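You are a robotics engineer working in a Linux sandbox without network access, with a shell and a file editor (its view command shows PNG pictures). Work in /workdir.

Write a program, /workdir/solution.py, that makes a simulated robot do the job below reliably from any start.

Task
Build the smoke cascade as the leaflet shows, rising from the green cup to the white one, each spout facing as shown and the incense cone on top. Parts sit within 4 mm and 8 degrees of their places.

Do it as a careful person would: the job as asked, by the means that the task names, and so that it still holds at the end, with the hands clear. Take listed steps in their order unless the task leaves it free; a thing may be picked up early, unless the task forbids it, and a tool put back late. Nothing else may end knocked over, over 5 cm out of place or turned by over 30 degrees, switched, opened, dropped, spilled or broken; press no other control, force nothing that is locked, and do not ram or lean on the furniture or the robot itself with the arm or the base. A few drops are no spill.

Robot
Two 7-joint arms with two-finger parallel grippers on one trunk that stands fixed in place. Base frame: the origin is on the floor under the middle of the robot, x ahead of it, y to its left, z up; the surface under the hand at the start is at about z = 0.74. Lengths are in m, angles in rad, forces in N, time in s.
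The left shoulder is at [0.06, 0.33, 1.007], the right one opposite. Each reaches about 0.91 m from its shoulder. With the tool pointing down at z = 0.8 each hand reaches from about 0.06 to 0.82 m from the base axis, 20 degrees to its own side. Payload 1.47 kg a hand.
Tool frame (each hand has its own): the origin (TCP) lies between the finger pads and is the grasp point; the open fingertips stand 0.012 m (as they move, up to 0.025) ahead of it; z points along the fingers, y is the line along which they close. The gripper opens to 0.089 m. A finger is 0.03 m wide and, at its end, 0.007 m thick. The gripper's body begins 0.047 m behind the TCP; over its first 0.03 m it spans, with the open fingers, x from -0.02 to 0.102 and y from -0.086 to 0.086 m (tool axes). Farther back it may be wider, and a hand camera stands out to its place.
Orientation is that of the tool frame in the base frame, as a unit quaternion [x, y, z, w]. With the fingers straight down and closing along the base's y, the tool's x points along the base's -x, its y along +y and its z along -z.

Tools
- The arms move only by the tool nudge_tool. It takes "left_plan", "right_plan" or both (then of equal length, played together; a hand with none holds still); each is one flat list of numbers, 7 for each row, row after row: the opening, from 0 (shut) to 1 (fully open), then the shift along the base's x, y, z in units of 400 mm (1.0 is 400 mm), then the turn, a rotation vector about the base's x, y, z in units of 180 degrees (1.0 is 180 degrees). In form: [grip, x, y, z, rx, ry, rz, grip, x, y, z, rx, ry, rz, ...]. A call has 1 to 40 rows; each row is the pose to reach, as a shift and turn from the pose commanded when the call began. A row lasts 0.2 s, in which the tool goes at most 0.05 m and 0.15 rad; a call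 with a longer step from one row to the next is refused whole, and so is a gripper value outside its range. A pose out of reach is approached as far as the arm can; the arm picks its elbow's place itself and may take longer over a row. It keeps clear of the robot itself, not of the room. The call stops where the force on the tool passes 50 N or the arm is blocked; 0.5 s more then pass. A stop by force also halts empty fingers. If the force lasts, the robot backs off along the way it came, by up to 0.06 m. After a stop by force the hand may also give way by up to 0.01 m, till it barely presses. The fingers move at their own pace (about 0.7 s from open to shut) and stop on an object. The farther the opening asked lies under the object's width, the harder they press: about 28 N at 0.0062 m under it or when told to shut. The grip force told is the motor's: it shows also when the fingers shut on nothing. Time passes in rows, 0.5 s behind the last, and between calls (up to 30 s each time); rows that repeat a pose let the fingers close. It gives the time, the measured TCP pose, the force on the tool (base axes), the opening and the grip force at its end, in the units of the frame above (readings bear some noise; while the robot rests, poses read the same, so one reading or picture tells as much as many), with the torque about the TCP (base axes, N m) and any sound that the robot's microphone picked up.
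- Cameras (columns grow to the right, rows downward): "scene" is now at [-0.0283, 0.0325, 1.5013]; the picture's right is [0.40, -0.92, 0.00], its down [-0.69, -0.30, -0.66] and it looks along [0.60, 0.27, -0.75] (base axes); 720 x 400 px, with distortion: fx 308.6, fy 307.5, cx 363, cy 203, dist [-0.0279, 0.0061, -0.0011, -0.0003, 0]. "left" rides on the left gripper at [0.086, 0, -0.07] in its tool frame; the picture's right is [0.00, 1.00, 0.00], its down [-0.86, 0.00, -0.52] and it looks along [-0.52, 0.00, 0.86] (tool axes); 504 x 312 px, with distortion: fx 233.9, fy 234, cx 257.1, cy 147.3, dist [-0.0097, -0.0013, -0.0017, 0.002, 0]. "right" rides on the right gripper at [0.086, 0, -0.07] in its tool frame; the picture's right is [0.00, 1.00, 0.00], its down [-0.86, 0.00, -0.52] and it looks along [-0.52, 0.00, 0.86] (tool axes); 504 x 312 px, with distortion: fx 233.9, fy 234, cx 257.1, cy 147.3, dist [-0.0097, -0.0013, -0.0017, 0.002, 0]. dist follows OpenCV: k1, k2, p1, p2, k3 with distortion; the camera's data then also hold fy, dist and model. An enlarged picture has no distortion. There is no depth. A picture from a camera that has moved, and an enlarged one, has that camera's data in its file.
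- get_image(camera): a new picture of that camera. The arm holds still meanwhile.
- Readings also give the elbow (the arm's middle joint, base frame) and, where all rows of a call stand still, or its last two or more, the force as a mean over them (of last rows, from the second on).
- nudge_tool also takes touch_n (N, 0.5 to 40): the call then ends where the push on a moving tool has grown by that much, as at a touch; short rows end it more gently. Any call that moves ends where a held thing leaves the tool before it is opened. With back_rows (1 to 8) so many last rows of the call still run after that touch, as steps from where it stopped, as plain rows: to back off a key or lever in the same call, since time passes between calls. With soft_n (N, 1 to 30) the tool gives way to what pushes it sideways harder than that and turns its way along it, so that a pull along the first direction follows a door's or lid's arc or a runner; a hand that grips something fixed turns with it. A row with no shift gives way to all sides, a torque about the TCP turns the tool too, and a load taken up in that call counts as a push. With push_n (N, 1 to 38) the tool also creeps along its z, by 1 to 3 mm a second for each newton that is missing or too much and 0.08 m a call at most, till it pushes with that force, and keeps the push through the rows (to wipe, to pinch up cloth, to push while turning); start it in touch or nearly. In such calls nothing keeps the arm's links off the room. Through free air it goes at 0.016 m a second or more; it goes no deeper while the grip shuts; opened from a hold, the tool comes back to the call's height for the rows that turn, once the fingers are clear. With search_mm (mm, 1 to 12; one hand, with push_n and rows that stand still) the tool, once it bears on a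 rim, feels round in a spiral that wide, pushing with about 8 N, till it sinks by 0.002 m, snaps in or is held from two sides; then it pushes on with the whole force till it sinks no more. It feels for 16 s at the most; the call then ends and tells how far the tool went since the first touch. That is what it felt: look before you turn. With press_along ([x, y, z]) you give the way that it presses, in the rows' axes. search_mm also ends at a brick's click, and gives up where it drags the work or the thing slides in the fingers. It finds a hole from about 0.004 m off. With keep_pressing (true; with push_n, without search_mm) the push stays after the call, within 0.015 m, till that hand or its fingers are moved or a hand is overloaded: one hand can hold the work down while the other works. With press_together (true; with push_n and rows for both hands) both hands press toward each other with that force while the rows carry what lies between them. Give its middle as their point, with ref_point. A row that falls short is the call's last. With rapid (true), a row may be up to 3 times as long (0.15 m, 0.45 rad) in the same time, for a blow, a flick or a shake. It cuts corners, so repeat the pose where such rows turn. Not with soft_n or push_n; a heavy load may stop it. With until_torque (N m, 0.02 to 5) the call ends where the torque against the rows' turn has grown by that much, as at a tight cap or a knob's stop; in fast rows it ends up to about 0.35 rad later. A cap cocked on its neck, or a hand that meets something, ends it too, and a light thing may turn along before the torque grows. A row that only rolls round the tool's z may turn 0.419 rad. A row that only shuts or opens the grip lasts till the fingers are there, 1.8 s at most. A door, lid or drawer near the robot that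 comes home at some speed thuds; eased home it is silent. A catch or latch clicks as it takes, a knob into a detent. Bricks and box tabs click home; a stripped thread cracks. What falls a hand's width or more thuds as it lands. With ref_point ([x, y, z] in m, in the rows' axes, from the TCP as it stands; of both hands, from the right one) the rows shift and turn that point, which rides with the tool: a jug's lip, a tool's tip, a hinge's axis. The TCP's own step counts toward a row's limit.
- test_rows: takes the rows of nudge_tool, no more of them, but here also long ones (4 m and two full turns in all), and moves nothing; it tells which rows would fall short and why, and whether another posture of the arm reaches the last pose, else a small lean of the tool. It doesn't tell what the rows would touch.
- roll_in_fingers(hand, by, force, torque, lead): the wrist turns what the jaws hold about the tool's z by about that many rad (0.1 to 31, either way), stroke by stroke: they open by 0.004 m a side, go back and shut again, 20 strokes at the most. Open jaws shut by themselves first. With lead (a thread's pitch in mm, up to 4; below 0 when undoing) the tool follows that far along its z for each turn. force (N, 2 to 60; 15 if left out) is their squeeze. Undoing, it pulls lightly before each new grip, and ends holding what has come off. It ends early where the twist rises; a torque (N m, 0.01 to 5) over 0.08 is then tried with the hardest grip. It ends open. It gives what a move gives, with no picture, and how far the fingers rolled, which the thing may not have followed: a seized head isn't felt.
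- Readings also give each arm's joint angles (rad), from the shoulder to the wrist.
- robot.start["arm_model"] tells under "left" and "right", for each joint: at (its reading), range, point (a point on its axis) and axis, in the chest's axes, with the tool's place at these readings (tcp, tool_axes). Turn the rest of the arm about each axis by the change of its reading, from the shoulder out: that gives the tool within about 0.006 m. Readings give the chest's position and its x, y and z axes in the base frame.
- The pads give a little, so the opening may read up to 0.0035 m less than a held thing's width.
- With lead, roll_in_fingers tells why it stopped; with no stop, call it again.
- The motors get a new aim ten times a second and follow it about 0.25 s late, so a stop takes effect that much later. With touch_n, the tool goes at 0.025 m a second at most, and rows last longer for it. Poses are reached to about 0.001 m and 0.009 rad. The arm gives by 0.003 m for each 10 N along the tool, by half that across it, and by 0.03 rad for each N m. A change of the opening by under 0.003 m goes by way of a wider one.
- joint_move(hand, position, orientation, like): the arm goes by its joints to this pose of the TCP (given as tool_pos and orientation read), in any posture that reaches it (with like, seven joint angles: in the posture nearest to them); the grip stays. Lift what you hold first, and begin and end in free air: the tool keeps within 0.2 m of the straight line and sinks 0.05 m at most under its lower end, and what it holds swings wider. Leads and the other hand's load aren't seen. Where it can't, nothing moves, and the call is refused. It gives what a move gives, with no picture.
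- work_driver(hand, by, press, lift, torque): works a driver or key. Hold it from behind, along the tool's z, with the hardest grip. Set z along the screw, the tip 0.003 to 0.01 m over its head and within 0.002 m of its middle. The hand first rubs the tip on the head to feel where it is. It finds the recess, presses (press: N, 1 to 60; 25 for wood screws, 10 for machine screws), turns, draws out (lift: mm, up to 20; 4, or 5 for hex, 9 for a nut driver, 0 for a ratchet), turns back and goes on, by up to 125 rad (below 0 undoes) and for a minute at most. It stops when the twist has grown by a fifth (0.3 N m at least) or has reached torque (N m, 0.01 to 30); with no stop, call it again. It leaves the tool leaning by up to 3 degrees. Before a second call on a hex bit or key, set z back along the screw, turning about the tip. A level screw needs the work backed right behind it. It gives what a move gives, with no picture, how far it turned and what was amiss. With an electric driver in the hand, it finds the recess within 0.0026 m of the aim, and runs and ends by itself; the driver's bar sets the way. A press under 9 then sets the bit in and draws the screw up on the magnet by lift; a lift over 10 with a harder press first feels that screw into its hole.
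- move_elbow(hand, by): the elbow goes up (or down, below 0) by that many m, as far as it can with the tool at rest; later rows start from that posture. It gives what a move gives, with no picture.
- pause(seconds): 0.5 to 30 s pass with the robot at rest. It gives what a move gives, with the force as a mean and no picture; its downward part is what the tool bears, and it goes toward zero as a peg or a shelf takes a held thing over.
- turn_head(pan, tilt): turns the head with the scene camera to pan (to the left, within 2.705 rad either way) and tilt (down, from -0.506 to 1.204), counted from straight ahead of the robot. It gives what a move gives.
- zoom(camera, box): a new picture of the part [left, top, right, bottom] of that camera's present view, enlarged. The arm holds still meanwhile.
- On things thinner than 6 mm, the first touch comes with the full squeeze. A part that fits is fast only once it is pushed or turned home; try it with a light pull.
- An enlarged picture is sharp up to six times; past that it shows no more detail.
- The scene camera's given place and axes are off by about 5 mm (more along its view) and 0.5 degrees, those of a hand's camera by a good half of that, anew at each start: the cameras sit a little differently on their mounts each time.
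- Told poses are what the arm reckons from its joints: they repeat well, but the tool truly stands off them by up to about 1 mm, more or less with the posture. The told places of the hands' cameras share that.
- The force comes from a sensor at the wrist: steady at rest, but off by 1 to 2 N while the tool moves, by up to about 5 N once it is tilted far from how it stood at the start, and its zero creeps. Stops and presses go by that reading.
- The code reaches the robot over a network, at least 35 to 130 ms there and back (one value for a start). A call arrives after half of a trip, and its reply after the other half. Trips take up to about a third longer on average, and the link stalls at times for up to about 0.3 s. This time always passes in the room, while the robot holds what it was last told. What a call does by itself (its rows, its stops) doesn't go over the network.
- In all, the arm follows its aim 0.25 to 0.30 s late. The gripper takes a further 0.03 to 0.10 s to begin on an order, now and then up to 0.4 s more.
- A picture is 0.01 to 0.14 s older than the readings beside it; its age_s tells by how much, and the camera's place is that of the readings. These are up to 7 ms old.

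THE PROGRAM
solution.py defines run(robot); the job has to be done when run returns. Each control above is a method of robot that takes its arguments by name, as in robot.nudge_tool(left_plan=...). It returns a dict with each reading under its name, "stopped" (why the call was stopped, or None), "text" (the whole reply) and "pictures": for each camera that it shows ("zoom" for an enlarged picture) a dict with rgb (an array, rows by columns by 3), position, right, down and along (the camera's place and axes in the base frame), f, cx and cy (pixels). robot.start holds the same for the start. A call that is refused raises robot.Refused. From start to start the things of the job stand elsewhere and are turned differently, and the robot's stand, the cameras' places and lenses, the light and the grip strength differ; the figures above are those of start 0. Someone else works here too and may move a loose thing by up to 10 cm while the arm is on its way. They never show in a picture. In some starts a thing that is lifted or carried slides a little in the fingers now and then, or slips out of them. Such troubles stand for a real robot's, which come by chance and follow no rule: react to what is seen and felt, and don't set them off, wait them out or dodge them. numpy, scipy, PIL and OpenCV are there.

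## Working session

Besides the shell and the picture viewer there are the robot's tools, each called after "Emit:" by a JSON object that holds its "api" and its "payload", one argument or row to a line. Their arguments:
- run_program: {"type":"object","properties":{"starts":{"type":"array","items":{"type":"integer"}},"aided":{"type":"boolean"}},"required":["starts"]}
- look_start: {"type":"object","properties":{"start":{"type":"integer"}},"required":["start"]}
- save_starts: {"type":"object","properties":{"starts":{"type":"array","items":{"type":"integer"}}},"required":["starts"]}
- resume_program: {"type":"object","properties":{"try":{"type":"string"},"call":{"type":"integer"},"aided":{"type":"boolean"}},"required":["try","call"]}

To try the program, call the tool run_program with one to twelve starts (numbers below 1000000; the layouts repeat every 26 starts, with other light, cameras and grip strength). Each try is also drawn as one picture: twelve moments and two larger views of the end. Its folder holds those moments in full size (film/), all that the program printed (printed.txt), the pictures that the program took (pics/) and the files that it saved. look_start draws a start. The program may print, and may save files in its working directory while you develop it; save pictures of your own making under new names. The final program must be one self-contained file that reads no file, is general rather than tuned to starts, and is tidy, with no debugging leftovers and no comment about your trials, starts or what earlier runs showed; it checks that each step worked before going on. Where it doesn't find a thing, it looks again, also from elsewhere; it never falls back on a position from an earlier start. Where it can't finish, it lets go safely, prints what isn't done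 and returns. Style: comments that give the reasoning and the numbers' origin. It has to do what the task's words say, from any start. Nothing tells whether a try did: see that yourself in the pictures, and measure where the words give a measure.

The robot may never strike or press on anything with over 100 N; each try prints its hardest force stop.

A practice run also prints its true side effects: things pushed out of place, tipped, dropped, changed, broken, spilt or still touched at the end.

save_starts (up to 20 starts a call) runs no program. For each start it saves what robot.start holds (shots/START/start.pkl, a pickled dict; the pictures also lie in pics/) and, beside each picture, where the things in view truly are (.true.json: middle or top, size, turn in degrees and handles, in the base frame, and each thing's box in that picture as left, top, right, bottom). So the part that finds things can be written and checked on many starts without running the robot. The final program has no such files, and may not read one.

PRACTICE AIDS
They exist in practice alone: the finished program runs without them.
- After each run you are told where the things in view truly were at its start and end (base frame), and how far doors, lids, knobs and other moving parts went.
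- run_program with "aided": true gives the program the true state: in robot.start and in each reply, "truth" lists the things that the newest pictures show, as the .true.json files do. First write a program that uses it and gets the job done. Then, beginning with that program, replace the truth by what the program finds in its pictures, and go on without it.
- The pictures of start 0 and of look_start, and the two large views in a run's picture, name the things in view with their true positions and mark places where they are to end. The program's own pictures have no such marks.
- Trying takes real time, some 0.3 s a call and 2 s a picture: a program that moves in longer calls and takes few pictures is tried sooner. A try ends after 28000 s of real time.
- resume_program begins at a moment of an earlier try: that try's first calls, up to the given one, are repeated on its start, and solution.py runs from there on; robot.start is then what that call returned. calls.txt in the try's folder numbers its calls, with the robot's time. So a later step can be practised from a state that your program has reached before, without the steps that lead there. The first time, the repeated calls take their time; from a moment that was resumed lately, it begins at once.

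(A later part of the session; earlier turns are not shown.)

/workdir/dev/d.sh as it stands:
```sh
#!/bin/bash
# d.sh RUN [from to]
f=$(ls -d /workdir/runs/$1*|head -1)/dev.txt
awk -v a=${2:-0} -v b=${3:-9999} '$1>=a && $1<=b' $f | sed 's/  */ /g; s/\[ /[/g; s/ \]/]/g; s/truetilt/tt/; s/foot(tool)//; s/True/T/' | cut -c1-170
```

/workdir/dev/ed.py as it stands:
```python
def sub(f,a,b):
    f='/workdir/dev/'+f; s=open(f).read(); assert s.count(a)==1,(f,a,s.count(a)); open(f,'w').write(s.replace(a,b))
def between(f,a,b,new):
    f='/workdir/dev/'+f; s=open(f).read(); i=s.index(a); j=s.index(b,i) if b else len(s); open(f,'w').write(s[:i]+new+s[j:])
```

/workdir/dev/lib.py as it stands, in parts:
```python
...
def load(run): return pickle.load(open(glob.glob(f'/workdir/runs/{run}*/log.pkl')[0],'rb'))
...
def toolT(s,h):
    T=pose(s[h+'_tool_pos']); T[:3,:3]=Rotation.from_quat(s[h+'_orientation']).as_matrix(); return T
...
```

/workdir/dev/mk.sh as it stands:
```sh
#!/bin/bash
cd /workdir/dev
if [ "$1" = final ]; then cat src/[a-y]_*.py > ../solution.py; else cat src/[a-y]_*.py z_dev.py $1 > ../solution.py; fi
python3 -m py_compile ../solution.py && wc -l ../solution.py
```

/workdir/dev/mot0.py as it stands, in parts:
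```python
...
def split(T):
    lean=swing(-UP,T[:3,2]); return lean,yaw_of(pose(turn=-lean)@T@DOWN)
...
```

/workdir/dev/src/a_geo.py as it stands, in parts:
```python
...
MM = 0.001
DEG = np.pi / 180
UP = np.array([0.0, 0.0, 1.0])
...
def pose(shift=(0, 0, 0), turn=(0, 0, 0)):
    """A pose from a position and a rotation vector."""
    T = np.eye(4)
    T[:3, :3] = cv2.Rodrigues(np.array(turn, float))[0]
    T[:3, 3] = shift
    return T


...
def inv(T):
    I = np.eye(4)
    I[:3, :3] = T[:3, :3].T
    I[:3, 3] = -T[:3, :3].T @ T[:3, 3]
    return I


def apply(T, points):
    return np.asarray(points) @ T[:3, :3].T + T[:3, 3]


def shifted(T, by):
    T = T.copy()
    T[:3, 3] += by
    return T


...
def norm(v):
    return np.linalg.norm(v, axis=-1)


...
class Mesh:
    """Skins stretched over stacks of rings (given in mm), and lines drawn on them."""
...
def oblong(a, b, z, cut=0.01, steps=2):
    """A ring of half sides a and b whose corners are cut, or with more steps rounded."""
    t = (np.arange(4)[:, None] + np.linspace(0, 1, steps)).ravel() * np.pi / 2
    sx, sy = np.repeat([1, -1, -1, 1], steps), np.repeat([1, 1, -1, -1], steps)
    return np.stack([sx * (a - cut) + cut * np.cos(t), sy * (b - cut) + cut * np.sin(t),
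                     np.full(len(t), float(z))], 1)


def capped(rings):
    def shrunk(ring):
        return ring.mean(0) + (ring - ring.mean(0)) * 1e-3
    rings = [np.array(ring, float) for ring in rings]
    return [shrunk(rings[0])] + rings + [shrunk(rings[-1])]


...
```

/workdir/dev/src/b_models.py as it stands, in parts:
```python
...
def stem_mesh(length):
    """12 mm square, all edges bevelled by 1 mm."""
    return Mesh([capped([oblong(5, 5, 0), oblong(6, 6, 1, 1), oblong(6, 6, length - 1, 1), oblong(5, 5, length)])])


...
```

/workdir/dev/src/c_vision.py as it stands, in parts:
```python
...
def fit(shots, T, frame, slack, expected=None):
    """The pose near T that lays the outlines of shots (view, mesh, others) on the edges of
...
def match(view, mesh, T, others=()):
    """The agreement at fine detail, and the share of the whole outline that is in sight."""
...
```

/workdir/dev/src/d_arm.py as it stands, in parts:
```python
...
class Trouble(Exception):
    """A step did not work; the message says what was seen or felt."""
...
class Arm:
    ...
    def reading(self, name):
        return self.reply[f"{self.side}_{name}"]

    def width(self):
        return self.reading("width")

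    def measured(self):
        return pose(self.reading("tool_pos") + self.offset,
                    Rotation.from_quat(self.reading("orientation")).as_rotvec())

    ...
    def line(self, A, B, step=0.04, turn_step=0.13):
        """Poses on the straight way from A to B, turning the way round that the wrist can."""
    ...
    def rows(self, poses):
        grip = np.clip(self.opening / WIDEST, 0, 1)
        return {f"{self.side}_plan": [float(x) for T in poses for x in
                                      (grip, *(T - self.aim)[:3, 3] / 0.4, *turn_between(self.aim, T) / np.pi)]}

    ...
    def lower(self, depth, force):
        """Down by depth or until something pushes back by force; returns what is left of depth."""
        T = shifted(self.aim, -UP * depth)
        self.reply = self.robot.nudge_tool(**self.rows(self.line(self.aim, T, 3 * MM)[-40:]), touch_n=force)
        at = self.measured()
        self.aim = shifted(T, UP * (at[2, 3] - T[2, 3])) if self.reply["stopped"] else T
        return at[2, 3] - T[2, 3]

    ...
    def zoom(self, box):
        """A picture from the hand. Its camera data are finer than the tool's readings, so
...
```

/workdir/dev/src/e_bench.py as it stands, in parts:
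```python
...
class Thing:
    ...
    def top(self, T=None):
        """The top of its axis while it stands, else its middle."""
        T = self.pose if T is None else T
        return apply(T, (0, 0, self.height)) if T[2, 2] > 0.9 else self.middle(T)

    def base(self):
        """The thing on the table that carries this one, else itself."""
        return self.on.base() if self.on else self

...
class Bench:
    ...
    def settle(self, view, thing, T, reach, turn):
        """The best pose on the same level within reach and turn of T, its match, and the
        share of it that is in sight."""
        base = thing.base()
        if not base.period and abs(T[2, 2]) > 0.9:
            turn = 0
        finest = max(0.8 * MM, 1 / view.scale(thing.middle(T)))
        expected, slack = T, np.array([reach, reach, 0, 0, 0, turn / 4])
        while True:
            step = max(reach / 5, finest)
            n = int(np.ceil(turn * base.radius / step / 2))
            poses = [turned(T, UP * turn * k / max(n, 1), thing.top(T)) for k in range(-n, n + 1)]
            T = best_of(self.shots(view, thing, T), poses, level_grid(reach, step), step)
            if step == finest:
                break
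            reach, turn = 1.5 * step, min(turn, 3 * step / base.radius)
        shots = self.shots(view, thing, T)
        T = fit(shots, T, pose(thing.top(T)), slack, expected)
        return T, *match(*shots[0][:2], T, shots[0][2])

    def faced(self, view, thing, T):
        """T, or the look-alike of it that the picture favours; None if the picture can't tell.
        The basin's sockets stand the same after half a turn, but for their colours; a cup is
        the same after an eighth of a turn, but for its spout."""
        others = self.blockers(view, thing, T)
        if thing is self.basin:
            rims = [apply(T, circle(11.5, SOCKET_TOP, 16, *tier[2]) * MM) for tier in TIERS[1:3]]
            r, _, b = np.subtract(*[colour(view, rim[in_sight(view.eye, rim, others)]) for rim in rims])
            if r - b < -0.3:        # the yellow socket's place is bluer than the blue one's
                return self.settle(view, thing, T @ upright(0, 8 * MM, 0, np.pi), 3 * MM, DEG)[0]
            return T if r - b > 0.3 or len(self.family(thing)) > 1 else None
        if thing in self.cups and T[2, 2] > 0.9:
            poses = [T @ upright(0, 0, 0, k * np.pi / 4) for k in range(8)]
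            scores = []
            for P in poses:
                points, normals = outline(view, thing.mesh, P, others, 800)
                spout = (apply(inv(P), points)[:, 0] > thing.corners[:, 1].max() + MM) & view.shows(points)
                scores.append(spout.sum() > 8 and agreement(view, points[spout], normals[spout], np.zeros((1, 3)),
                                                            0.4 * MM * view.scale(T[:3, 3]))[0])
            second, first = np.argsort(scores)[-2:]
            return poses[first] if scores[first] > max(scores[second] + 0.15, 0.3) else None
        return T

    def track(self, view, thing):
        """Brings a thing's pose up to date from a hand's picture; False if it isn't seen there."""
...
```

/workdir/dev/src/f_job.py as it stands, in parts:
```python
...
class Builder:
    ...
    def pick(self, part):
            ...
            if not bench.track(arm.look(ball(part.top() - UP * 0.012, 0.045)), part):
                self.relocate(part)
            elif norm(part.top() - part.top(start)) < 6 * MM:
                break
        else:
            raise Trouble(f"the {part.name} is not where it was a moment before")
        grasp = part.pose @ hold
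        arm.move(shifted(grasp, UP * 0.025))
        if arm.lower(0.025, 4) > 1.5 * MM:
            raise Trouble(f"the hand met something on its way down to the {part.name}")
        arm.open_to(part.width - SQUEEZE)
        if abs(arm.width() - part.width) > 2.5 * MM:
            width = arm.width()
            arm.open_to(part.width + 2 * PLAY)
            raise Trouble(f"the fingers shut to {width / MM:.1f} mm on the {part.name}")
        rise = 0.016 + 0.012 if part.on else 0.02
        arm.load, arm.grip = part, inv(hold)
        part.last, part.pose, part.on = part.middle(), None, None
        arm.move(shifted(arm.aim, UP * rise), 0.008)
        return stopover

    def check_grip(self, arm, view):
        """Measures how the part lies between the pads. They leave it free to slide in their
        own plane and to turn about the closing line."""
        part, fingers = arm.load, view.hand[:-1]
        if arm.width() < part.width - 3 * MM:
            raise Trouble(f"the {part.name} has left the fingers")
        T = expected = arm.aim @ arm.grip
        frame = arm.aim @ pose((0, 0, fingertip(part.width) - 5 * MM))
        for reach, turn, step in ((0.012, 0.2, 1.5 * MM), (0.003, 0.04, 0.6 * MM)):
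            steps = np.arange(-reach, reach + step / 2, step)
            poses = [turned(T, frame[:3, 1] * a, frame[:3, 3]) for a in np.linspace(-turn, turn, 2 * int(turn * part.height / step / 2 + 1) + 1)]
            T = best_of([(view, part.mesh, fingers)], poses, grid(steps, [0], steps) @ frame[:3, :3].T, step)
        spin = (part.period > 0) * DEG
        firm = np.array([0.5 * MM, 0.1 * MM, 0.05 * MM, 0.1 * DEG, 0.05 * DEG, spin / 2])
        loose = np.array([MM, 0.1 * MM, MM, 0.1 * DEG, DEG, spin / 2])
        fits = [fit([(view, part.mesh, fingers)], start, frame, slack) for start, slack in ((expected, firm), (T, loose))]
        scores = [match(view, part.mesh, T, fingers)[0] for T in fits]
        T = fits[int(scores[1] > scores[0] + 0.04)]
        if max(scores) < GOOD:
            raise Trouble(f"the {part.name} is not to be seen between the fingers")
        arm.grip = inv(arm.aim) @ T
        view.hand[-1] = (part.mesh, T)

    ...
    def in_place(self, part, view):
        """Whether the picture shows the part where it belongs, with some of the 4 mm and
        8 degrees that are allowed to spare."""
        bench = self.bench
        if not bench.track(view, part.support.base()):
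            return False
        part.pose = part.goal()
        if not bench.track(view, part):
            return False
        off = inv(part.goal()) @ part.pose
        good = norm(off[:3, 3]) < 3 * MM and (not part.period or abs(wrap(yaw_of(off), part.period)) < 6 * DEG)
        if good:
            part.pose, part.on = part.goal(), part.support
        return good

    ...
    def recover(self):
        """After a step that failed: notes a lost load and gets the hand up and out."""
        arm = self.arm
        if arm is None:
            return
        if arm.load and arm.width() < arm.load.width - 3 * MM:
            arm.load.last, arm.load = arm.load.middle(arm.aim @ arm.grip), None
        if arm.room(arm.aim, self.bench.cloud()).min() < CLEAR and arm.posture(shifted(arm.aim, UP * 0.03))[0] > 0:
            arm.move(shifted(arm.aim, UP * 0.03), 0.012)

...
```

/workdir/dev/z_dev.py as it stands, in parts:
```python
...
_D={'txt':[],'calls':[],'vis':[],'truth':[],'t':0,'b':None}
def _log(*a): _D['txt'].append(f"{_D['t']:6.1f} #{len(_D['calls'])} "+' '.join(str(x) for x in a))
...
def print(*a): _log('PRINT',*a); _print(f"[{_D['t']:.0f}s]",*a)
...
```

View /workdir/dev/v.png

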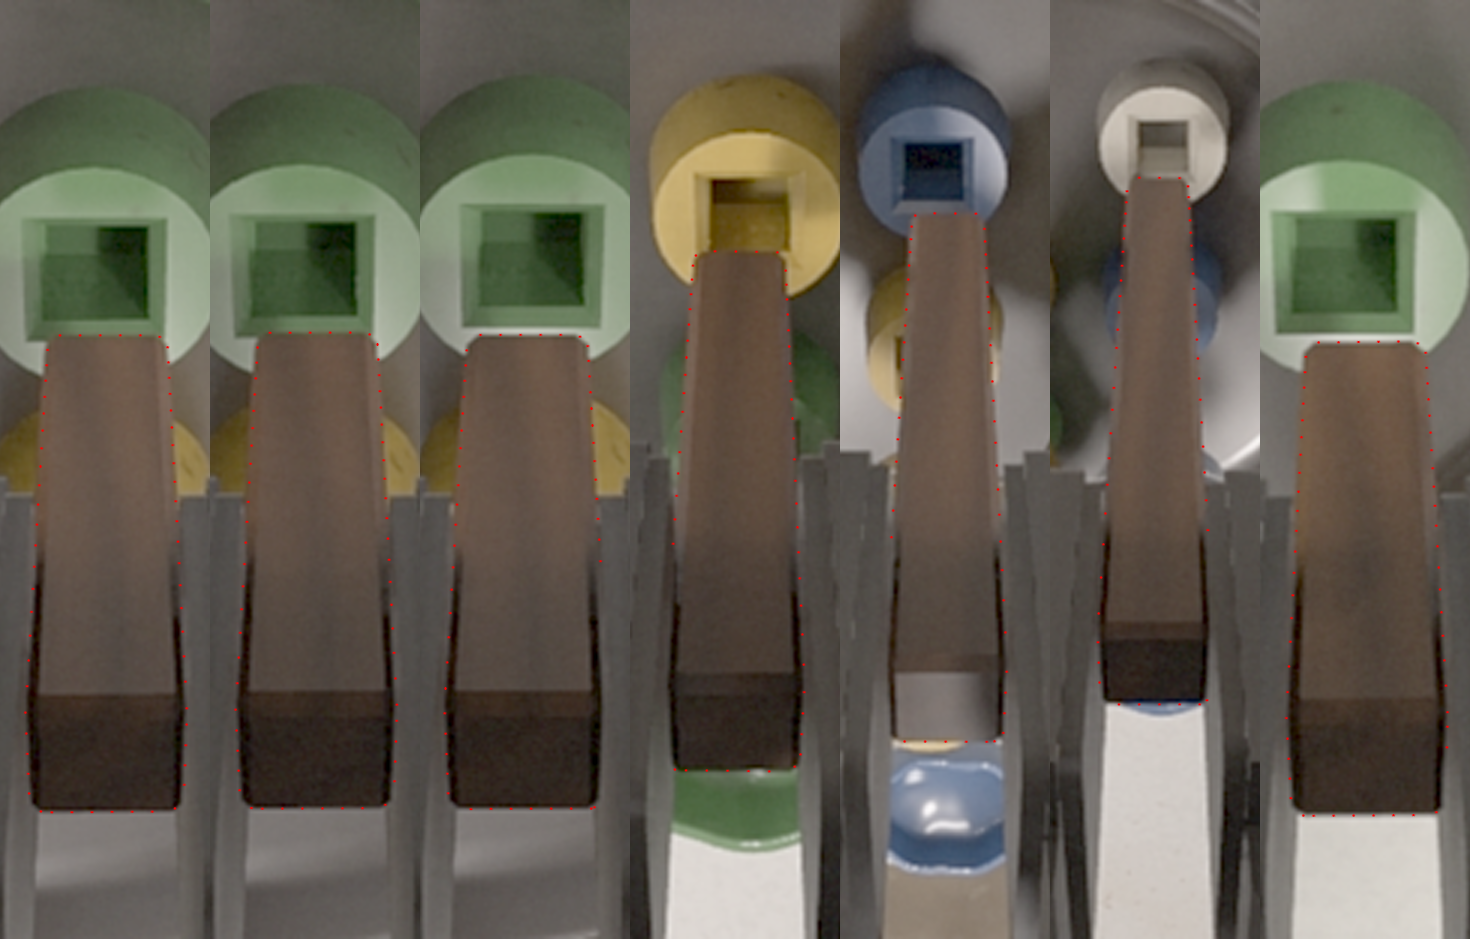

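```bash
cd /workdir/dev; python3 - <<'E'
from ed import *
sub('src/b_models.py','''by 1 mm."""
    return Mesh([capped([oblong(5, 5, 0), oblong(6, 6, 1, 1), oblong(6, 6, length - 1, 1), oblong(5, 5, length)])])''','''by 1.2 mm."""
    return Mesh([capped([oblong(4.8, 4.8, 0), oblong(6, 6, 1.2, 1.2), oblong(6, 6, length - 1.2, 1.2),
                         oblong(4.8, 4.8, length)])])''')
f='src/e_bench.py'
between(f,"        shots = self.shots(view, thing, T)\n        T = fit(","    def faced",'''        fits = []
        for start in (T, expected) if norm((T - expected)[:3, 3]) < 5 * MM else (T,):
            shots = self.shots(view, thing, start)
            T = fit(shots, start, pose(thing.top(start)), slack, expected)
            matches = np.array([match(view, mesh, T, others) for _, mesh, others in shots])
            fits.append((matches.prod(1).sum(), T, *matches[0]))
        return max(fits, key=lambda f: f[0])[1:]

''')
f='src/f_job.py'
between(f,'        firm = np.array','        scores = [match','''        firm = np.array([MM, 0.1 * MM, 0.02 * MM, 0.1 * DEG, 0.3 * DEG, spin / 2])
        loose = np.array([0.5 * MM, 0.1 * MM, MM, 0.1 * DEG, DEG, spin / 2])
        fits = [fit([(view, part.mesh, fingers)], start, frame, slack, expected) for start, slack in ((expected, firm), (T, loose))]
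''')
sub(f,'''        if not bench.track(view, part.support.base()):
            return False
''','''        bench.track(view, part.support.base() if part in bench.cups else part.support)
''')
sub(f,'''        if arm.width() < part.width - 3 * MM:
            raise Trouble(f"the {part.name} has left''','''        if not arm.squeezes():
            raise Trouble(f"the {part.name} has left''')
sub(f,"if abs(arm.width() - part.width) > 2.5 * MM:","if not arm.squeezes() or arm.width() > part.width + 2.5 * MM:")
sub(f,"if arm.load and arm.width() < arm.load.width - 3 * MM:","if arm.load and not arm.squeezes():")
sub(f,"arm.load, arm.grip = part, inv(hold)","arm.load, arm.grip = part, inv(shifted(grasp, UP * left)) @ part.pose")
sub(f,'''        if arm.lower(0.025, 4) > 1.5 * MM:''','''        left = arm.lower(0.025, 4)
        if left > 1.5 * MM:''')
sub('src/d_arm.py','''    def measured(self):''','''    def squeezes(self):
        """Empty fingers get to the opening that was asked, and then the motor rests."""
        return self.reading("gripper_force") > 3 and self.width() > self.opening + 0.8 * MM

    def measured(self):''')
E
./mk.sh; cat > slides.py <<'E'
# true pose of the held part in the tool frame, per call; prints changes
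from lib import *
for run in sys.argv[1:]:
  for f in sorted(glob.glob(f'/workdir/runs/{run}*/log.pkl')):
    L=pickle.load(open(f,'rb')); print(f.split('/')[3]); prev={}; last={}
    for i,(n,kw,r) in enumerate(L['calls']):
        if 'truth' not in r or 'left_tool_pos' not in r: continue
        held=None
        for h in('left','right'):
            if r[h+'_gripper_force']>3:
                T=toolT(r,h); c=[x for x in r['truth'] if norm((np.array(x['centre'])-T[:3,3])[:2])<0.03 and x['name'] not in('black basin','stem holder')]
                if not c: continue
                x=min(c,key=lambda x:norm(np.array(x['centre'])+UP*x['size'][2]/2-T[:3,3])); held=x['name']; p=apply(inv(T),x['centre'])*1000; tl=x['tilt']
                if h in prev and prev[h][0]==held and (norm(p-prev[h][1])>2.2): print(f"  #{i+1} {r['time']} {held} slid {(p-prev[h][1]).round(1)} tilt {prev[h][2]}->{tl} w{r[h+'_width']} {'touch' if 'touch_n' in kw else ''}")
                prev[h]=(held,p,tl)
            else: prev.pop(h,None)
        for x in r['truth']:
            if x['name'] in last and x['name']!=held and last[x['name']][2] and norm(np.array(x['centre'])-last[x['name']][0])>0.004 and 'raw' not in x['name'] and 'bar' not in x['name']:
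                print(f"  #{i+1} {r['time']} {x['name']} moved {(np.array(x['centre'])-last[x['name']][0])*1000} yaw {last[x['name']][1]}->{x['yaw']} tilt {x['tilt']}")
            last[x['name']]=(np.array(x['centre']),x['yaw'],x['name']!=held)
E
```

```text
1419 ../solution.py
```

Emit:
{"api": "run_program", "payload": {
  "starts": [27,28,29,30,31,32],
  "aided": true
}}

```text
start 27: the program ran to its end; ended at 120 s after 83 calls; force stops 0; side effects: cascade stem1 is still touched; picture: runs/018_start27/film.png
truly, at the start (base frame, m): black basin middle [0.533, 0.076, 0.753], turned 177.0 degrees; shortest stem middle [0.689, 0.221, 0.773], turned -84.0 degrees; green spouted cup middle [0.474, -0.322, 0.756], turned -121.0 degrees; short stem middle [0.68, 0.312, 0.785], turned -84.0 degrees; yellow spouted cup middle [0.691, 0.082, 0.756], turned -146.0 degrees; long stem middle [0.693, 0.175, 0.797], turned -84.0 degrees; blue spouted cup middle [0.478, -0.15, 0.756], turned -138.0 degrees; longest stem middle [0.684, 0.267, 0.809], turned -84.0 degrees; white spouted cup middle [0.77, 0.301, 0.756], turned -88.0 degrees; brass cone collar middle [0.589, -0.097, 0.753], turned 38.0 degrees; incense cone middle [0.704, -0.149, 0.758], turned -106.0 degrees; raw paste bar middle [0.452, 0.845, 0.746], turned -90.0 degrees; raw paste bar middle [0.405, 0.845, 0.746], turned -90.0 degrees; raw paste bar middle [0.499, 0.845, 0.746], turned -90.0 degrees; raw paste bar middle [0.546, 0.845, 0.746], turned -90.0 degrees; wooden punch middle [0.595, 0.845, 0.756], turned -90.0 degrees
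truly, at the end (base frame, m): black basin middle [0.533, 0.076, 0.753], turned 177.0 degrees; shortest stem middle [0.49, 0.104, 0.839], turned -93.0 degrees; green spouted cup middle [0.474, -0.322, 0.756], turned -121.0 degrees; short stem middle [0.68, 0.312, 0.785], turned -84.0 degrees; yellow spouted cup middle [0.691, 0.082, 0.756], turned -146.0 degrees; long stem middle [0.693, 0.175, 0.797], turned -84.0 degrees; blue spouted cup middle [0.478, -0.15, 0.756], turned -138.0 degrees; longest stem middle [0.684, 0.267, 0.809], turned -84.0 degrees; white spouted cup middle [0.77, 0.301, 0.756], turned -88.0 degrees; brass cone collar middle [0.589, -0.097, 0.753], turned 38.0 degrees; incense cone middle [0.704, -0.149, 0.758], turned -106.0 degrees; stem holder middle [0.687, 0.244, 0.752], turned -84.0 degrees; leaflet middle [0.864, 0.015, 0.873], turned -90.0 degrees
[118s] Trying again: the shortest stem does not go home.
[120s] Trying again: the shortest stem can't be put in place as it is held.
[120s] Trying again: the shortest stem can't be put in place as it is held.
[120s] Trying again: the shortest stem can't be put in place as it is held.
[120s] Not finished: the shortest stem could not be fitted.

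start 28: the program ran to its end; ended at 439 s after 310 calls; force stops 0; side effects: none; picture: runs/018_start28/film.png
truly, at the start (base frame, m): black basin middle [0.673, -0.003, 0.753], turned -168.0 degrees; shortest stem middle [0.734, 0.214, 0.773], turned -58.0 degrees; green spouted cup middle [0.611, -0.187, 0.756], turned -101.0 degrees; short stem middle [0.685, 0.293, 0.785], turned -58.0 degrees; yellow spouted cup middle [0.553, 0.23, 0.756], turned 165.0 degrees; long stem middle [0.758, 0.175, 0.797], turned -58.0 degrees; blue spouted cup middle [0.513, -0.295, 0.756], turned 1.0 degrees; longest stem middle [0.709, 0.254, 0.809], turned -58.0 degrees; white spouted cup middle [0.485, 0.025, 0.756], turned -123.0 degrees; brass cone collar middle [0.501, -0.174, 0.753], turned 120.0 degrees; incense cone middle [0.732, -0.158, 0.758], turned -73.0 degrees; raw paste bar middle [0.455, 0.845, 0.746], turned -90.0 degrees; raw paste bar middle [0.502, 0.845, 0.746], turned -90.0 degrees; raw paste bar middle [0.549, 0.845, 0.746], turned -90.0 degrees; raw paste bar middle [0.596, 0.845, 0.746], turned -90.0 degrees; wooden punch middle [0.645, 0.845, 0.756], turned -90.0 degrees
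truly, at the end (base frame, m): black basin middle [0.672, -0.002, 0.753], turned -168.0 degrees; shortest stem middle [0.626, 0.006, 0.773], turned -78.0 degrees; green spouted cup middle [0.624, 0.012, 0.803], turned 102.0 degrees; short stem middle [0.668, 0.015, 0.785], turned 12.0 degrees; yellow spouted cup middle [0.663, 0.014, 0.827], turned -169.0 degrees; long stem middle [0.678, -0.028, 0.797], turned -168.0 degrees; blue spouted cup middle [0.677, -0.021, 0.851], turned 102.0 degrees; longest stem middle [0.721, -0.018, 0.809], turned -78.0 degrees; white spouted cup middle [0.715, -0.019, 0.875], turned -168.0 degrees; brass cone collar middle [0.721, -0.017, 0.89], turned 133.0 degrees; incense cone middle [0.721, -0.017, 0.916], turned -61.0 degrees
[122s] Trying again: the shortest stem does not go home.

start 29: the program ran to its end; ended at 357 s after 245 calls; force stops 0; side effects: none; picture: runs/018_start29/film.png
truly, at the start (base frame, m): black basin middle [0.601, 0.014, 0.753], turned -90.0 degrees; shortest stem middle [0.638, 0.227, 0.773], turned -91.0 degrees; green spouted cup middle [0.463, -0.358, 0.756], turned 118.0 degrees; short stem middle [0.64, 0.319, 0.785], turned -91.0 degrees; yellow spouted cup middle [0.544, 0.318, 0.756], turned 152.0 degrees; long stem middle [0.637, 0.181, 0.797], turned -91.0 degrees; blue spouted cup middle [0.454, -0.08, 0.756], turned 10.0 degrees; longest stem middle [0.639, 0.273, 0.809], turned -91.0 degrees; white spouted cup middle [0.444, 0.273, 0.756], turned -47.0 degrees; brass cone collar middle [0.552, -0.132, 0.753], turned -26.0 degrees; incense cone middle [0.505, -0.284, 0.758], turned -10.0 degrees; raw paste bar middle [0.449, 0.845, 0.746], turned -90.0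 degrees; raw paste bar middle [0.402, 0.845, 0.746], turned -90.0 degrees; raw paste bar middle [0.496, 0.845, 0.746], turned -90.0 degrees; wooden punch middle [0.545, 0.845, 0.756], turned -90.0 degrees; raw paste bar middle [0.355, 0.845, 0.746], turned -90.0 degrees
truly, at the end (base frame, m): black basin middle [0.601, 0.014, 0.753], turned -90.0 degrees; shortest stem middle [0.583, -0.03, 0.773], turned -90.0 degrees; green spouted cup middle [0.577, -0.03, 0.803], turned 180.0 degrees; short stem middle [0.583, 0.014, 0.785], turned -89.0 degrees; yellow spouted cup middle [0.583, 0.007, 0.827], turned -89.0 degrees; long stem middle [0.627, 0.014, 0.797], turned 180.0 degrees; blue spouted cup middle [0.621, 0.014, 0.851], turned -179.0 degrees; longest stem middle [0.627, 0.058, 0.809], turned -90.0 degrees; white spouted cup middle [0.627, 0.051, 0.875], turned -90.0 degrees; brass cone collar middle [0.627, 0.057, 0.89], turned -10.0 degrees; incense cone middle [0.628, 0.057, 0.916], turned 12.0 degrees

start 30: the program ran to its end; ended at 138 s after 95 calls; force stops 0; side effects: cascade stem1 is still touched; picture: runs/018_start30/film.png
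truly, at the start (base frame, m): black basin middle [0.654, 0.03, 0.753], turned -89.0 degrees; shortest stem middle [0.677, 0.256, 0.773], turned -103.0 degrees; green spouted cup middle [0.601, -0.247, 0.756], turned -119.0 degrees; short stem middle [0.698, 0.345, 0.785], turned -103.0 degrees; yellow spouted cup middle [0.468, 0.01, 0.756], turned -93.0 degrees; long stem middle [0.667, 0.211, 0.797], turned -103.0 degrees; blue spouted cup middle [0.57, -0.141, 0.756], turned 161.0 degrees; longest stem middle [0.688, 0.301, 0.809], turned -103.0 degrees; white spouted cup middle [0.581, 0.291, 0.756], turned -24.0 degrees; brass cone collar middle [0.642, -0.364, 0.753], turned -153.0 degrees; incense cone middle [0.713, -0.121, 0.758], turned -159.0 degrees; raw paste bar middle [0.452, 0.845, 0.746], turned -90.0 degrees; raw paste bar middle [0.405, 0.845, 0.746], turned -90.0 degrees; raw paste bar middle [0.499, 0.845, 0.746], turned -90.0 degrees; raw paste bar middle [0.546, 0.845, 0.746], turned -90.0 degrees; wooden punch middle [0.595, 0.845, 0.756], turned -90.0 degrees
truly, at the end (base frame, m): black basin middle [0.631, -0.011, 0.905], turned -130.0 degrees; shortest stem middle [0.614, -0.011, 0.965], turned -134.0 degrees; green spouted cup middle [0.601, -0.247, 0.756], turned -119.0 degrees; short stem middle [0.698, 0.345, 0.785], turned -103.0 degrees; yellow spouted cup middle [0.468, 0.01, 0.756], turned -93.0 degrees; long stem middle [0.667, 0.211, 0.797], turned -103.0 degrees; blue spouted cup middle [0.57, -0.141, 0.756], turned 161.0 degrees; longest stem middle [0.688, 0.301, 0.809], turned -103.0 degrees; white spouted cup middle [0.581, 0.291, 0.756], turned -24.0 degrees; brass cone collar middle [0.642, -0.364, 0.753], turned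 -153.0 degrees; incense cone middle [0.713, -0.121, 0.758], turned -159.0 degrees; leaflet middle [0.857, 0.017, 0.873], turned -91.0 degrees; stem holder middle [0.682, 0.278, 0.752], turned -103.0 degrees
[116s] Trying again: the shortest stem does not go home.
^
  File "solution.py", line 1057, in relocate
    self.search_for(thing)
    ~~~~~~~~~~~~~~~^^^^^^^
  File "solution.py", line 1044, in search_for
    around = apply(upright(*bench.basin.middle()[:2], TABLE, np.arctan2(*bench.basin.middle()[1::-1])),
                            ~~~~~~~~~~~~~~~~~~^^
  File "solution.py", line 660, in middle
    return apply(self.pose if T is None else T, self.corners.mean(0))
  File "solution.py", line 35, in apply
    return np.asarray(points) @ T[:3, :3].T + T[:3, 3]
                                ~^^^^^^^^
TypeError: 'NoneType' object is not subscriptable

start 31: the program ran to its end; ended at 390 s after 249 calls; force stops 0; side effects: none; picture: runs/018_start31/film.png
truly, at the start (base frame, m): black basin middle [0.61, -0.031, 0.753], turned 32.0 degrees; shortest stem middle [0.694, 0.264, 0.773], turned -97.0 degrees; green spouted cup middle [0.616, -0.234, 0.756], turned -12.0 degrees; short stem middle [0.705, 0.355, 0.785], turned -97.0 degrees; yellow spouted cup middle [0.588, 0.342, 0.756], turned 157.0 degrees; long stem middle [0.688, 0.218, 0.797], turned -97.0 degrees; blue spouted cup middle [0.522, -0.197, 0.756], turned 15.0 degrees; longest stem middle [0.7, 0.309, 0.809], turned -97.0 degrees; white spouted cup middle [0.507, 0.221, 0.756], turned -67.0 degrees; brass cone collar middle [0.611, 0.17, 0.753], turned 38.0 degrees; incense cone middle [0.577, -0.301, 0.758], turned -8.0 degrees; raw paste bar middle [0.452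, 0.845, 0.746], turned -90.0 degrees; raw paste bar middle [0.499, 0.845, 0.746], turned -90.0 degrees; raw paste bar middle [0.405, 0.845, 0.746], turned -90.0 degrees; raw paste bar middle [0.546, 0.845, 0.746], turned -90.0 degrees; wooden punch middle [0.595, 0.845, 0.756], turned -90.0 degrees
truly, at the end (base frame, m): black basin middle [0.61, -0.031, 0.753], turned 32.0 degrees; shortest stem middle [0.657, -0.023, 0.773], turned -58.0 degrees; green spouted cup middle [0.661, -0.028, 0.803], turned -58.0 degrees; short stem middle [0.62, -0.046, 0.785], turned 32.0 degrees; yellow spouted cup middle [0.625, -0.042, 0.827], turned 32.0 degrees; long stem middle [0.597, -0.008, 0.797], turned 122.0 degrees; blue spouted cup middle [0.6, -0.013, 0.851], turned -58.0 degrees; longest stem middle [0.559, -0.032, 0.809], turned 122.0 degrees; white spouted cup middle [0.565, -0.029, 0.875], turned 31.0 degrees; brass cone collar middle [0.559, -0.032, 0.89], turned 24.0 degrees; incense cone middle [0.56, -0.032, 0.916], turned 24.0 degrees

start 32: the program ran to its end; ended at 322 s after 247 calls; force stops 0; side effects: none; picture: runs/018_start32/film.png
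truly, at the start (base frame, m): black basin middle [0.549, 0.076, 0.753], turned -85.0 degrees; shortest stem middle [0.645, 0.277, 0.773], turned -90.0 degrees; green spouted cup middle [0.582, -0.078, 0.756], turned -105.0 degrees; short stem middle [0.645, 0.369, 0.785], turned -90.0 degrees; yellow spouted cup middle [0.628, 0.465, 0.756], turned -154.0 degrees; long stem middle [0.645, 0.231, 0.797], turned -90.0 degrees; blue spouted cup middle [0.402, 0.079, 0.756], turned -102.0 degrees; longest stem middle [0.645, 0.323, 0.809], turned -90.0 degrees; white spouted cup middle [0.552, 0.283, 0.756], turned -73.0 degrees; brass cone collar middle [0.802, -0.201, 0.753], turned 4.0 degrees; incense cone middle [0.47, -0.196, 0.758], turned 32.0 degrees; raw paste bar middle [0.355, 0.895, 0.746], turned -90.0 degrees; raw paste bar middle [0.402, 0.895, 0.746], turned -90.0 degrees; raw paste bar middle [0.449, 0.895, 0.746], turned -90.0 degrees; raw paste bar middle [0.496, 0.895, 0.746], turned -90.0 degrees; wooden punch middle [0.545, 0.895, 0.756], turned -90.0 degrees
truly, at the end (base frame, m): black basin middle [0.549, 0.076, 0.753], turned -85.0 degrees; shortest stem middle [0.535, 0.031, 0.773], turned -85.0 degrees; green spouted cup middle [0.529, 0.03, 0.803], turned -174.0 degrees; short stem middle [0.531, 0.074, 0.785], turned 95.0 degrees; yellow spouted cup middle [0.532, 0.068, 0.827], turned -87.0 degrees; long stem middle [0.575, 0.078, 0.797], turned -175.0 degrees; blue spouted cup middle [0.569, 0.078, 0.851], turned -174.0 degrees; longest stem middle [0.571, 0.122, 0.809], turned 5.0 degrees; white spouted cup middle [0.45, 0.302, 0.756], turned -163.0 degrees; brass cone collar middle [0.802, -0.201, 0.753], turned 4.0 degrees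; incense cone middle [0.47, -0.196, 0.758], turned 32.0 degrees; stem holder middle [0.645, 0.3, 0.752], turned -90.0 degrees; leaflet middle [0.786, 0.099, 0.873], turned -91.0 degrees
[249s] Trying again: the left arm: stopped in row 3 (left hand): the held thing left the tool; the commanded pose is now the measured one.
[288s] Trying again: the fingers shut to 40.5 mm on the white cup.
[307s] Trying again: the fingers shut to 39.1 mm on the white cup.
[322s] Trying again: the white cup is not where it was a moment before.
[322s] Not finished: the white cup could not be fitted.
```

```bash
cd /workdir/dev; python3 slides.py 018; for s in 27 30; do ./d.sh 018_start$s 55 120 | grep -v "track basin"; echo; done; grep -h "grip shortest" ../runs/018_start{28,29,31,32}/dev.txt | head -20 | cut -c1-150
```

```text
018_start27
  #53 81.3 shortest stem slid [-1.2 -0.4 -5.2] tilt 2->3 w0.0119 touch
  #60 89.9 shortest stem slid [-1.  -0.9 -5.3] tilt 3->6 w0.0119 touch
  #74 107.9 shortest stem slid [ -5.4   0.1 -12.6] tilt 3->13 w0.0119 touch
  #81 116.8 shortest stem slid [-4.  -0.4 -1.2] tilt 16->29 w0.0119 touch
018_start28
018_start29
  #89 134.4 short stem slid [ 0.3 -0.7 -3.3] tilt 1->2 w0.012 touch
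  #151 225.0 blue spouted cup slid [ 2.  -1.2  0.4] tilt 0->0 w0.0489 
018_start30
  #84 115.5 shortest stem slid [2.1 0.  0.9] tilt 3->10 w0.012 
  #84 115.5 black basin moved [ 0. -8. 18.] yaw -89.0->-88.0 tilt 14
  #85 117.0 shortest stem slid [ 3.2  0.8 -0.3] tilt 10->26 w0.012 
  #85 117.0 black basin moved [ -1. -14.  20.] yaw -88.0->-87.0 tilt 31
  #86 118.0 black basin moved [  1.   2. -14.] yaw -87.0->-88.0 tilt 20
  #88 120.8 black basin moved [ -3.  -4. 124.] yaw -88.0->-133.0 tilt 34
  #90 128.2 black basin moved [-11.  47.  -4.] yaw -133.0->92.0 tilt 36
  #92 129.5 black basin moved [-1. 13. 16.] yaw 92.0->92.0 tilt 37
  #94 137.6 black basin moved [ -7. -76.  -8.] yaw 92.0->-130.0 tilt 46
018_start31
  #174 278.6 longest stem slid [0.2 0.3 5.1] tilt 0->1 w0.012 
  #176 284.6 longest stem slid [0.1 1.6 3. ] tilt 1->1 w0.012 
018_start32
  #94 135.1 wooden punch moved [48.  0.  0.] yaw -90.0->-90.0 tilt 0
  #94 135.1 wooden punch moved [-48.   0.   0.] yaw -90.0->-90.0 tilt 0
  #95 136.3 wooden punch moved [96.  0.  0.] yaw -90.0->-90.0 tilt 0
  #95 136.3 wooden punch moved [-48.   0.   0.] yaw -90.0->-90.0 tilt 0
  #95 136.3 wooden punch moved [96.  0.  0.] yaw -90.0->-90.0 tilt 0
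  #97 137.4 wooden punch moved [-48.   0.   0.] yaw -90.0->-90.0 tilt 0
  #97 137.4 wooden punch moved [-48.   0.   0.] yaw -90.0->-90.0 tilt 0
  #97 137.4 wooden punch moved [96.  0.  0.] yaw -90.0->-90.0 tilt 0
  #98 139.8 wooden punch moved [-48.   0.   0.] yaw -90.0->-90.0 tilt 0
  #98 139.8 wooden punch moved [-48.   0.   0.] yaw -90.0->-90.0 tilt 0
  #98 139.8 wooden punch moved [96.  0.  0.] yaw -90.0->-90.0 tilt 0
  #99 141.0 wooden punch moved [-48.   0.   0.] yaw -90.0->-90.0 tilt 0
  #99 141.0 wooden punch moved [-48.   0.   0.] yaw -90.0->-90.0 tilt 0
  #99 141.0 wooden punch moved [96.  0.  0.] yaw -90.0->-90.0 tilt 0
  #100 142.3 wooden punch moved [-48.   0.   0.] yaw -90.0->-90.0 tilt 0
  #100 142.3 wooden punch moved [-48.   0.   0.] yaw -90.0->-90.0 tilt 0
  #100 142.3 wooden punch moved [96.  0.  0.] yaw -90.0->-90.0 tilt 0
  #101 144.0 wooden punch moved [-96.   0.   0.] yaw -90.0->-90.0 tilt 0
  #101 144.0 wooden punch moved [-48.   0.   0.] yaw -90.0->-90.0 tilt 0
 56.6 #35 v12 track shortest stem T m0.85 sh0.47 d[-1.7 0.6] [-0. 0. -0.] err [-0.9 1.3 0.] -0.3 tt 0
 60.6 #37 lower 25.0 left -0.8 F[0.0, 0.0, 0.0] side[-0.2 0.6]
 67.4 #42 v13 grip shortest stem w11.9 m0.80 [-0.1 -0.2 -0.] [0. 1. -0.1] err [-0.4 2.6 -0.3] -0.1 tt 1
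 71.6 #45 lower 27.0 left 18.5 F[0.2, 0.1, -0.1] touch side[-0.4 -0.2]
 73.1 #46 lower 18.5 left 17.8 F[0.2, 0.1, -0.2] touch side[-0.3 -0.9]
 75.4 #49 v15 grip shortest stem w11.9 m0.84 [-1.7 0.2 -1.2] [-0.2 -0.7 0.3] err [0.2 2.9 -0.9] 0.0 tt 2
 79.7 #52 lower 27.0 left 17.9 F[0.5, 0.1, 0.1] touch side[-0.5 -0.2]
 81.3 #53 lower 17.9 left 13.7 F[0.2, 0.1, 0.1] touch side[0.5 -0.9]
 83.8 #56 v17 grip shortest stem w11.9 m0.81 [-0.9 0. -5.1] [-0. 0.4 0.] err [-0.5 2.8 -1.5] -0.4 tt 3
 88.2 #59 lower 27.0 left 18.8 F[-0.1, 1.0, 0.1] touch side[-0.4 -0.8]
 89.9 #60 lower 18.8 left 14.5 F[0.3, 0.3, 0.1] touch side[0.5 -0.8]
 92.4 #63 v19 grip shortest stem w11.9 m0.80 [-1.3 0.1 -4.3] [0. 0.5 -0.1] err [-0.4 3. -1.7] -0.4 tt 6
 97.5 #66 lower 27.0 left 8.7 F[0.0, -0.1, -0.5] touch side[0.1 -0.3]
 98.9 #67 lower 8.7 left 8.2 F[0.2, 0.8, -0.1] touch side[0.3 -0.6]
 101.7 #70 v21 grip shortest stem w11.9 m0.86 [-1.1 -0. -1.5] [0. 0.2 0.1] err [-0.1 4.3 -1.5] 0.5 tt 3
 105.7 #73 lower 27.0 left 19.8 F[0.0, 0.3, 0.7] touch side[0.1 -0.8]
 107.9 #74 lower 19.8 left 7.1 F[0.4, -0.1, 0.0] touch side[0.2 -0.6]
 110.6 #77 v23 grip shortest stem w11.9 m0.69 [-4.5 -0.1 -9.3] [-0.2 -2.8 0.1] err [-0.5 2.1 -4.2] -0.6 tt 13
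 115.2 #80 lower 27.0 left 14.6 F[-0.3, 0.5, 0.6] touch side[0.2 0.3]
 116.8 #81 lower 14.6 left 10.5 F[-0.4, 0.0, 1.8] touch side[0.1 -0.1]
 118.3 #82 PRINT Trying again: the shortest stem does not go home.
 119.8 #83 PRINT Trying again: the shortest stem can't be put in place as it is held.
 119.8 #83 PRINT Trying again: the shortest stem can't be put in place as it is held.
 119.8 #83 PRINT Trying again: the shortest stem can't be put in place as it is held.
 119.8 #83 PRINT Not finished: the shortest stem could not be fitted.
 119.8 #83 real 124

 58.1 #37 lower 25.0 left 0.3 F[-0.5, -0.3, 0.3] side[-0.3 0.3]
 65.5 #42 v12 grip shortest stem w12.0 m0.76 [-0.8 -0.2 -0.] [0. 1.1 0.1] err [0. 2.3 -0.1] -0.1 tt 1
 69.9 #45 lower 27.0 left 18.5 F[-0.7, 0.5, 0.3] touch side[-0.3 -0.6]
 71.5 #46 lower 18.5 left 18.1 F[-0.5, 0.2, 0.0] touch side[0. -1.3]
 73.8 #49 v14 grip shortest stem w12.0 m0.74 [-0.3 0.3 0.] [-0.3 -0.2 0.6] err [0.4 1.8 -1.3] -0.2 tt 2
 78.0 #52 lower 27.0 left 17.8 F[-0.4, 0.1, 0.3] touch side[-0.8 0.]
 79.4 #53 lower 17.8 left 17.3 F[-0.7, -0.3, 0.3] touch side[-0.1 -0.4]
 81.9 #56 v16 grip shortest stem w12.0 m0.73 [-0.1 0.1 0.] [-0.2 0. 0.] err [0.1 2.1 -1.2] -1.2 tt 3
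 86.0 #59 lower 27.0 left 18.8 F[-0.8, 0.3, 0.4] touch side[-0.4 -0.4]
 87.6 #60 lower 18.8 left 18.0 F[-0.2, -0.2, 0.0] touch side[-0.2 0.3]
 89.9 #63 v18 grip shortest stem w12.0 m0.75 [-3.1 0.1 0.6] [-0. -2.7 -0.1] err [-0.1 2.8 -2.3] -0.5 tt 5
 94.2 #66 lower 27.0 left 17.0 F[-0.4, 0.3, 0.3] touch side[-0.4 -0.5]
 95.7 #67 lower 17.0 left 16.3 F[-0.6, -0.2, 0.2] touch side[0.2 -1.2]
 98.2 #70 v20 grip shortest stem w12.0 m0.74 [-0.8 0. -0.1] [-0.1 -0.9 -0.2] err [0.4 3.7 -2.2] -0.8 tt 3
 102.5 #73 lower 27.0 left 18.9 F[-0.7, 0.1, 0.8] touch side[0.6 -0.4]
 104.0 #74 lower 18.9 left 18.9 F[-0.4, 0.0, 0.9] touch side[0.4 -0.9]
 106.2 #77 v22 grip shortest stem w12.0 m0.74 [0.3 0. 0.] [-0. 0.5 -0.1] err [0.6 3.4 -2.4] -0.8 tt 3
 110.7 #80 lower 27.0 left 15.9 F[-0.7, 0.1, 0.5] touch side[0.2 -0.7]
 112.6 #81 lower 15.9 left 1.5 F[-1.7, 0.9, 3.4] side[-0.2 -0.3]
 113.6 #83 v24 grip shortest stem w12.0 m0.82 [0. 0. 0.] [0. 0.1 0.1] err [0.1 3.6 -2.2] -0.8 tt 3
 115.5 #84 FORCE [-0.2, -0.2, -4.7]
 115.5 #84 PRINT Trying again: the shortest stem does not go home.
 117.0 #85 FORCE [-0.4, -0.1, -5.5]
 118.0 #87 v25 grip shortest stem w12.0 m0.72 [3.8 0. -0.3] [-0.2 5.1 0.4] err [0.6 7.7 -0.8] -0.8 tt 24

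  72.8 #44 v11 grip shortest stem w12.0 m0.80 foot(tool)[-0.3 -0.2 -0. ] [-0.1  0.9  0.1] err [-1.   1.8  0.1] -0.1 truetilt 1
  80.1 #51 v13 grip shortest stem w12.0 m0.73 foot(tool)[-0.2  0.4  0. ] [-0.2  0.   0.7] err [-0.5  1.2 -0.2] -0.7 truetilt 4
  88.8 #58 v15 grip shortest stem w12.0 m0.84 foot(tool)[-2.2 -0.   0.7] [-0.2 -1.9 -0.1] err [-0.3  3.1 -0.8] -0.2 truetilt 3
  96.3 #65 v17 grip shortest stem w12.0 m0.85 foot(tool)[-3.8  0.  -0.1] [-0.  -4.4 -0.3] err [-0.6  3.7 -2.5] -0.9 truetilt 7
  97.5 #67 v19 grip shortest stem w12.0 m0.80 foot(tool)[0.2 0.1 0. ] [-0.   0.2 -0.2] err [-0.4  3.7 -1.9] 0.2 truetilt 2
 105.5 #74 v21 grip shortest stem w12.0 m0.80 foot(tool)[-3.6 -0.  -0.7] [ 0.1 -4.7 -0. ] err [-0.8  4.  -2.3] -0.7 truetilt 7
 106.8 #76 v23 grip shortest stem w12.0 m0.81 foot(tool)[ 0.1 -0.   0. ] [0.1 0.  0. ] err [-1.   3.2 -3.3] 0.2 truetilt 2
 114.7 #83 v25 grip shortest stem w12.0 m0.78 foot(tool)[-1.1 -0.1 -0.2] [ 0.  -1.2  0.1] err [-0.5  4.2 -4.1] 0.1 truetilt 4
 120.4 #88 v27 grip shortest stem w12.0 m0.80 foot(tool)[0.4 0.1 1.3] [ 0.1  1.6 -0.3] err [-1.1  3.9 -4.8] 0.3 truetilt 3
 124.8 #92 v28 grip shortest stem w12.0 m0.80 foot(tool)[-0.  0. -0.] [ 0.  -0.   0.2] err [-1.   3.7 -3.6] -0.1 truetilt 2
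 132.8 #99 v30 grip shortest stem w12.0 m0.79 foot(tool)[-1.1 -0.  -0.3] [ 0.  -1.5  0.1] err [-0.9  3.6 -4. ] -0.8 truetilt 4
 140.6 #106 v32 grip shortest stem w12.0 m0.78 foot(tool)[-1.8  0.  -0.7] [-0.  -2.7 -0.1] err [-0.9  3.9 -4.5] -0.7 truetilt 7
 148.5 #113 v34 grip shortest stem w12.0 m0.72 foot(tool)[-1.6  0.1 -1. ] [-0.  -3.2 -0.2] err [-0.7  3.  -4.5] 0.0 truetilt 7
 154.5 #118 v36 grip shortest stem w12.0 m0.82 foot(tool)[1.  0.2 0.1] [ 0.1  0.3 -0.4] err [-0.8  1.8 -4.6] -0.1 truetilt 4
  67.1 #44 v13 grip shortest stem w12.0 m0.81 foot(tool)[ 0.5 -0.2 -0. ] [ 0.2  0.6 -0.3] err [0.1 0.4 1.1] 0.3 truetilt 0
  73.3 #49 v15 grip shortest stem w12.0 m0.82 foot(tool)[ 0.   0.1 -0. ] [0.1 0.2 0.3] err [0.3 1.3 0.7] -0.5 truetilt 1
  72.9 #44 v12 grip shortest stem w12.0 m0.90 foot(tool)[-2.   0.3  0.1] [-0.1  0.8 -0.3] err [-1.6  1.7  0. ] 0.1 truetilt 1
  80.0 #50 v14 grip shortest stem w12.0 m0.87 foot(tool)[-0.2 -0.   0. ] [0.  0.1 0.2] err [-1.3  1.8  0.4] -0.2 truetilt 2
  64.5 #43 v14 grip shortest stem w12.0 m0.72 foot(tool)[0.4 0.  0. ] [-0.   0.3  0.1] err [-0.1  0.5  1.4] 0.4 truetilt 0
  71.3 #49 v16 grip shortest stem w12.0 m0.86 foot(tool)[-0.7  0.   1.8] [-0.   1.9  0.2] err [-0.4  2.4  0.1] 0.0 truetilt 1
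```

```bash
cd /workdir/dev; sed -i "s/and 'raw' not in x\['name'\] and 'bar' not in x\['name'\]/and x['centre'][1]<0.7/" slides.py; cat > x1.py <<'E'
def _run(robot):
    a=Arm(robot.robot,'left'); a.robot=robot; r=robot.pause(seconds=0.5); a.reply=r; a.opening=0.007
    a.zoom([0,0,504,312]); H=shifted(a.aim,-UP*0.004); R=H[:3,:3]; F0=np.array(a.reading('wrist_force'))
    def rep(tag=''):
        F=np.array(a.reading('wrist_force'))-F0
        _log(tag,(R.T@(a.aim-H)[:3,3])*1000,'at',R.T@(a.measured()-H)[:3,3]*1000,'F',R.T@F,[(x['centre'],x['tilt']) for x in _D['truth'] if x['name'] in('shortest stem','black basin')],a.reply['stopped'] or ''); return F
    def go(T,**kw):
        a.reply=robot.nudge_tool(**a.rows(a.line(a.aim,T,0.01)+[T]),**kw); a.aim=T; return rep()
    for off in (0,1):
        O=shifted(H,R[:,0]*off*MM); go(shifted(O,UP*0.004))
        for z in (1,2,3,4,5,6,7,8,10,12,15,18,20,22):
            if go(shifted(O,-UP*z*MM))[2]>6: break
    _log('admit')
    O=shifted(H,R[:,0]*-0.5*MM); go(shifted(O,UP*0.004)); F=go(shifted(O,-UP*MM))
    for k in range(16):
        F=go(shifted(a.aim,F*[1,1,0]*0.3*MM*(norm(F[:2])>0.4)-UP*1.5*MM*(F[2]<4)))
E
./mk.sh x1.py
```

```text
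1435 ../solution.py
```

Emit:
{"api": "resume_program", "payload": {
  "try": "018_start27",
  "call": 44,
  "aided": true
}}

```text
start 27: the program ran to its end; ended at 123 s after 50 calls; force stops 0; side effects: cascade stem1 is still touched; picture: runs/019_start27/film.png
truly, at the start (base frame, m): black basin middle [0.533, 0.076, 0.753], turned 177.0 degrees; shortest stem middle [0.689, 0.221, 0.773], turned -84.0 degrees; green spouted cup middle [0.474, -0.322, 0.756], turned -121.0 degrees; short stem middle [0.68, 0.312, 0.785], turned -84.0 degrees; yellow spouted cup middle [0.691, 0.082, 0.756], turned -146.0 degrees; long stem middle [0.693, 0.175, 0.797], turned -84.0 degrees; blue spouted cup middle [0.478, -0.15, 0.756], turned -138.0 degrees; longest stem middle [0.684, 0.267, 0.809], turned -84.0 degrees; white spouted cup middle [0.77, 0.301, 0.756], turned -88.0 degrees; brass cone collar middle [0.589, -0.097, 0.753], turned 38.0 degrees; incense cone middle [0.704, -0.149, 0.758], turned -106.0 degrees; raw paste bar middle [0.452, 0.845, 0.746], turned -90.0 degrees; raw paste bar middle [0.405, 0.845, 0.746], turned -90.0 degrees; raw paste bar middle [0.499, 0.845, 0.746], turned -90.0 degrees; raw paste bar middle [0.546, 0.845, 0.746], turned -90.0 degrees; wooden punch middle [0.595, 0.845, 0.756], turned -90.0 degrees
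truly, at the end (base frame, m): black basin middle [0.532, 0.075, 0.753], turned 177.0 degrees; shortest stem middle [0.49, 0.095, 0.773], turned -94.0 degrees; green spouted cup middle [0.474, -0.322, 0.756], turned -121.0 degrees; short stem middle [0.68, 0.312, 0.785], turned -84.0 degrees; yellow spouted cup middle [0.691, 0.082, 0.756], turned -146.0 degrees; long stem middle [0.693, 0.175, 0.797], turned -84.0 degrees; blue spouted cup middle [0.478, -0.15, 0.756], turned -138.0 degrees; longest stem middle [0.684, 0.267, 0.809], turned -84.0 degrees; white spouted cup middle [0.77, 0.301, 0.756], turned -88.0 degrees; brass cone collar middle [0.589, -0.097, 0.753], turned 38.0 degrees; incense cone middle [0.704, -0.149, 0.758], turned -106.0 degrees; stem holder middle [0.687, 0.244, 0.752], turned -84.0 degrees; leaflet middle [0.864, 0.015, 0.873], turned -90.0 degrees
```

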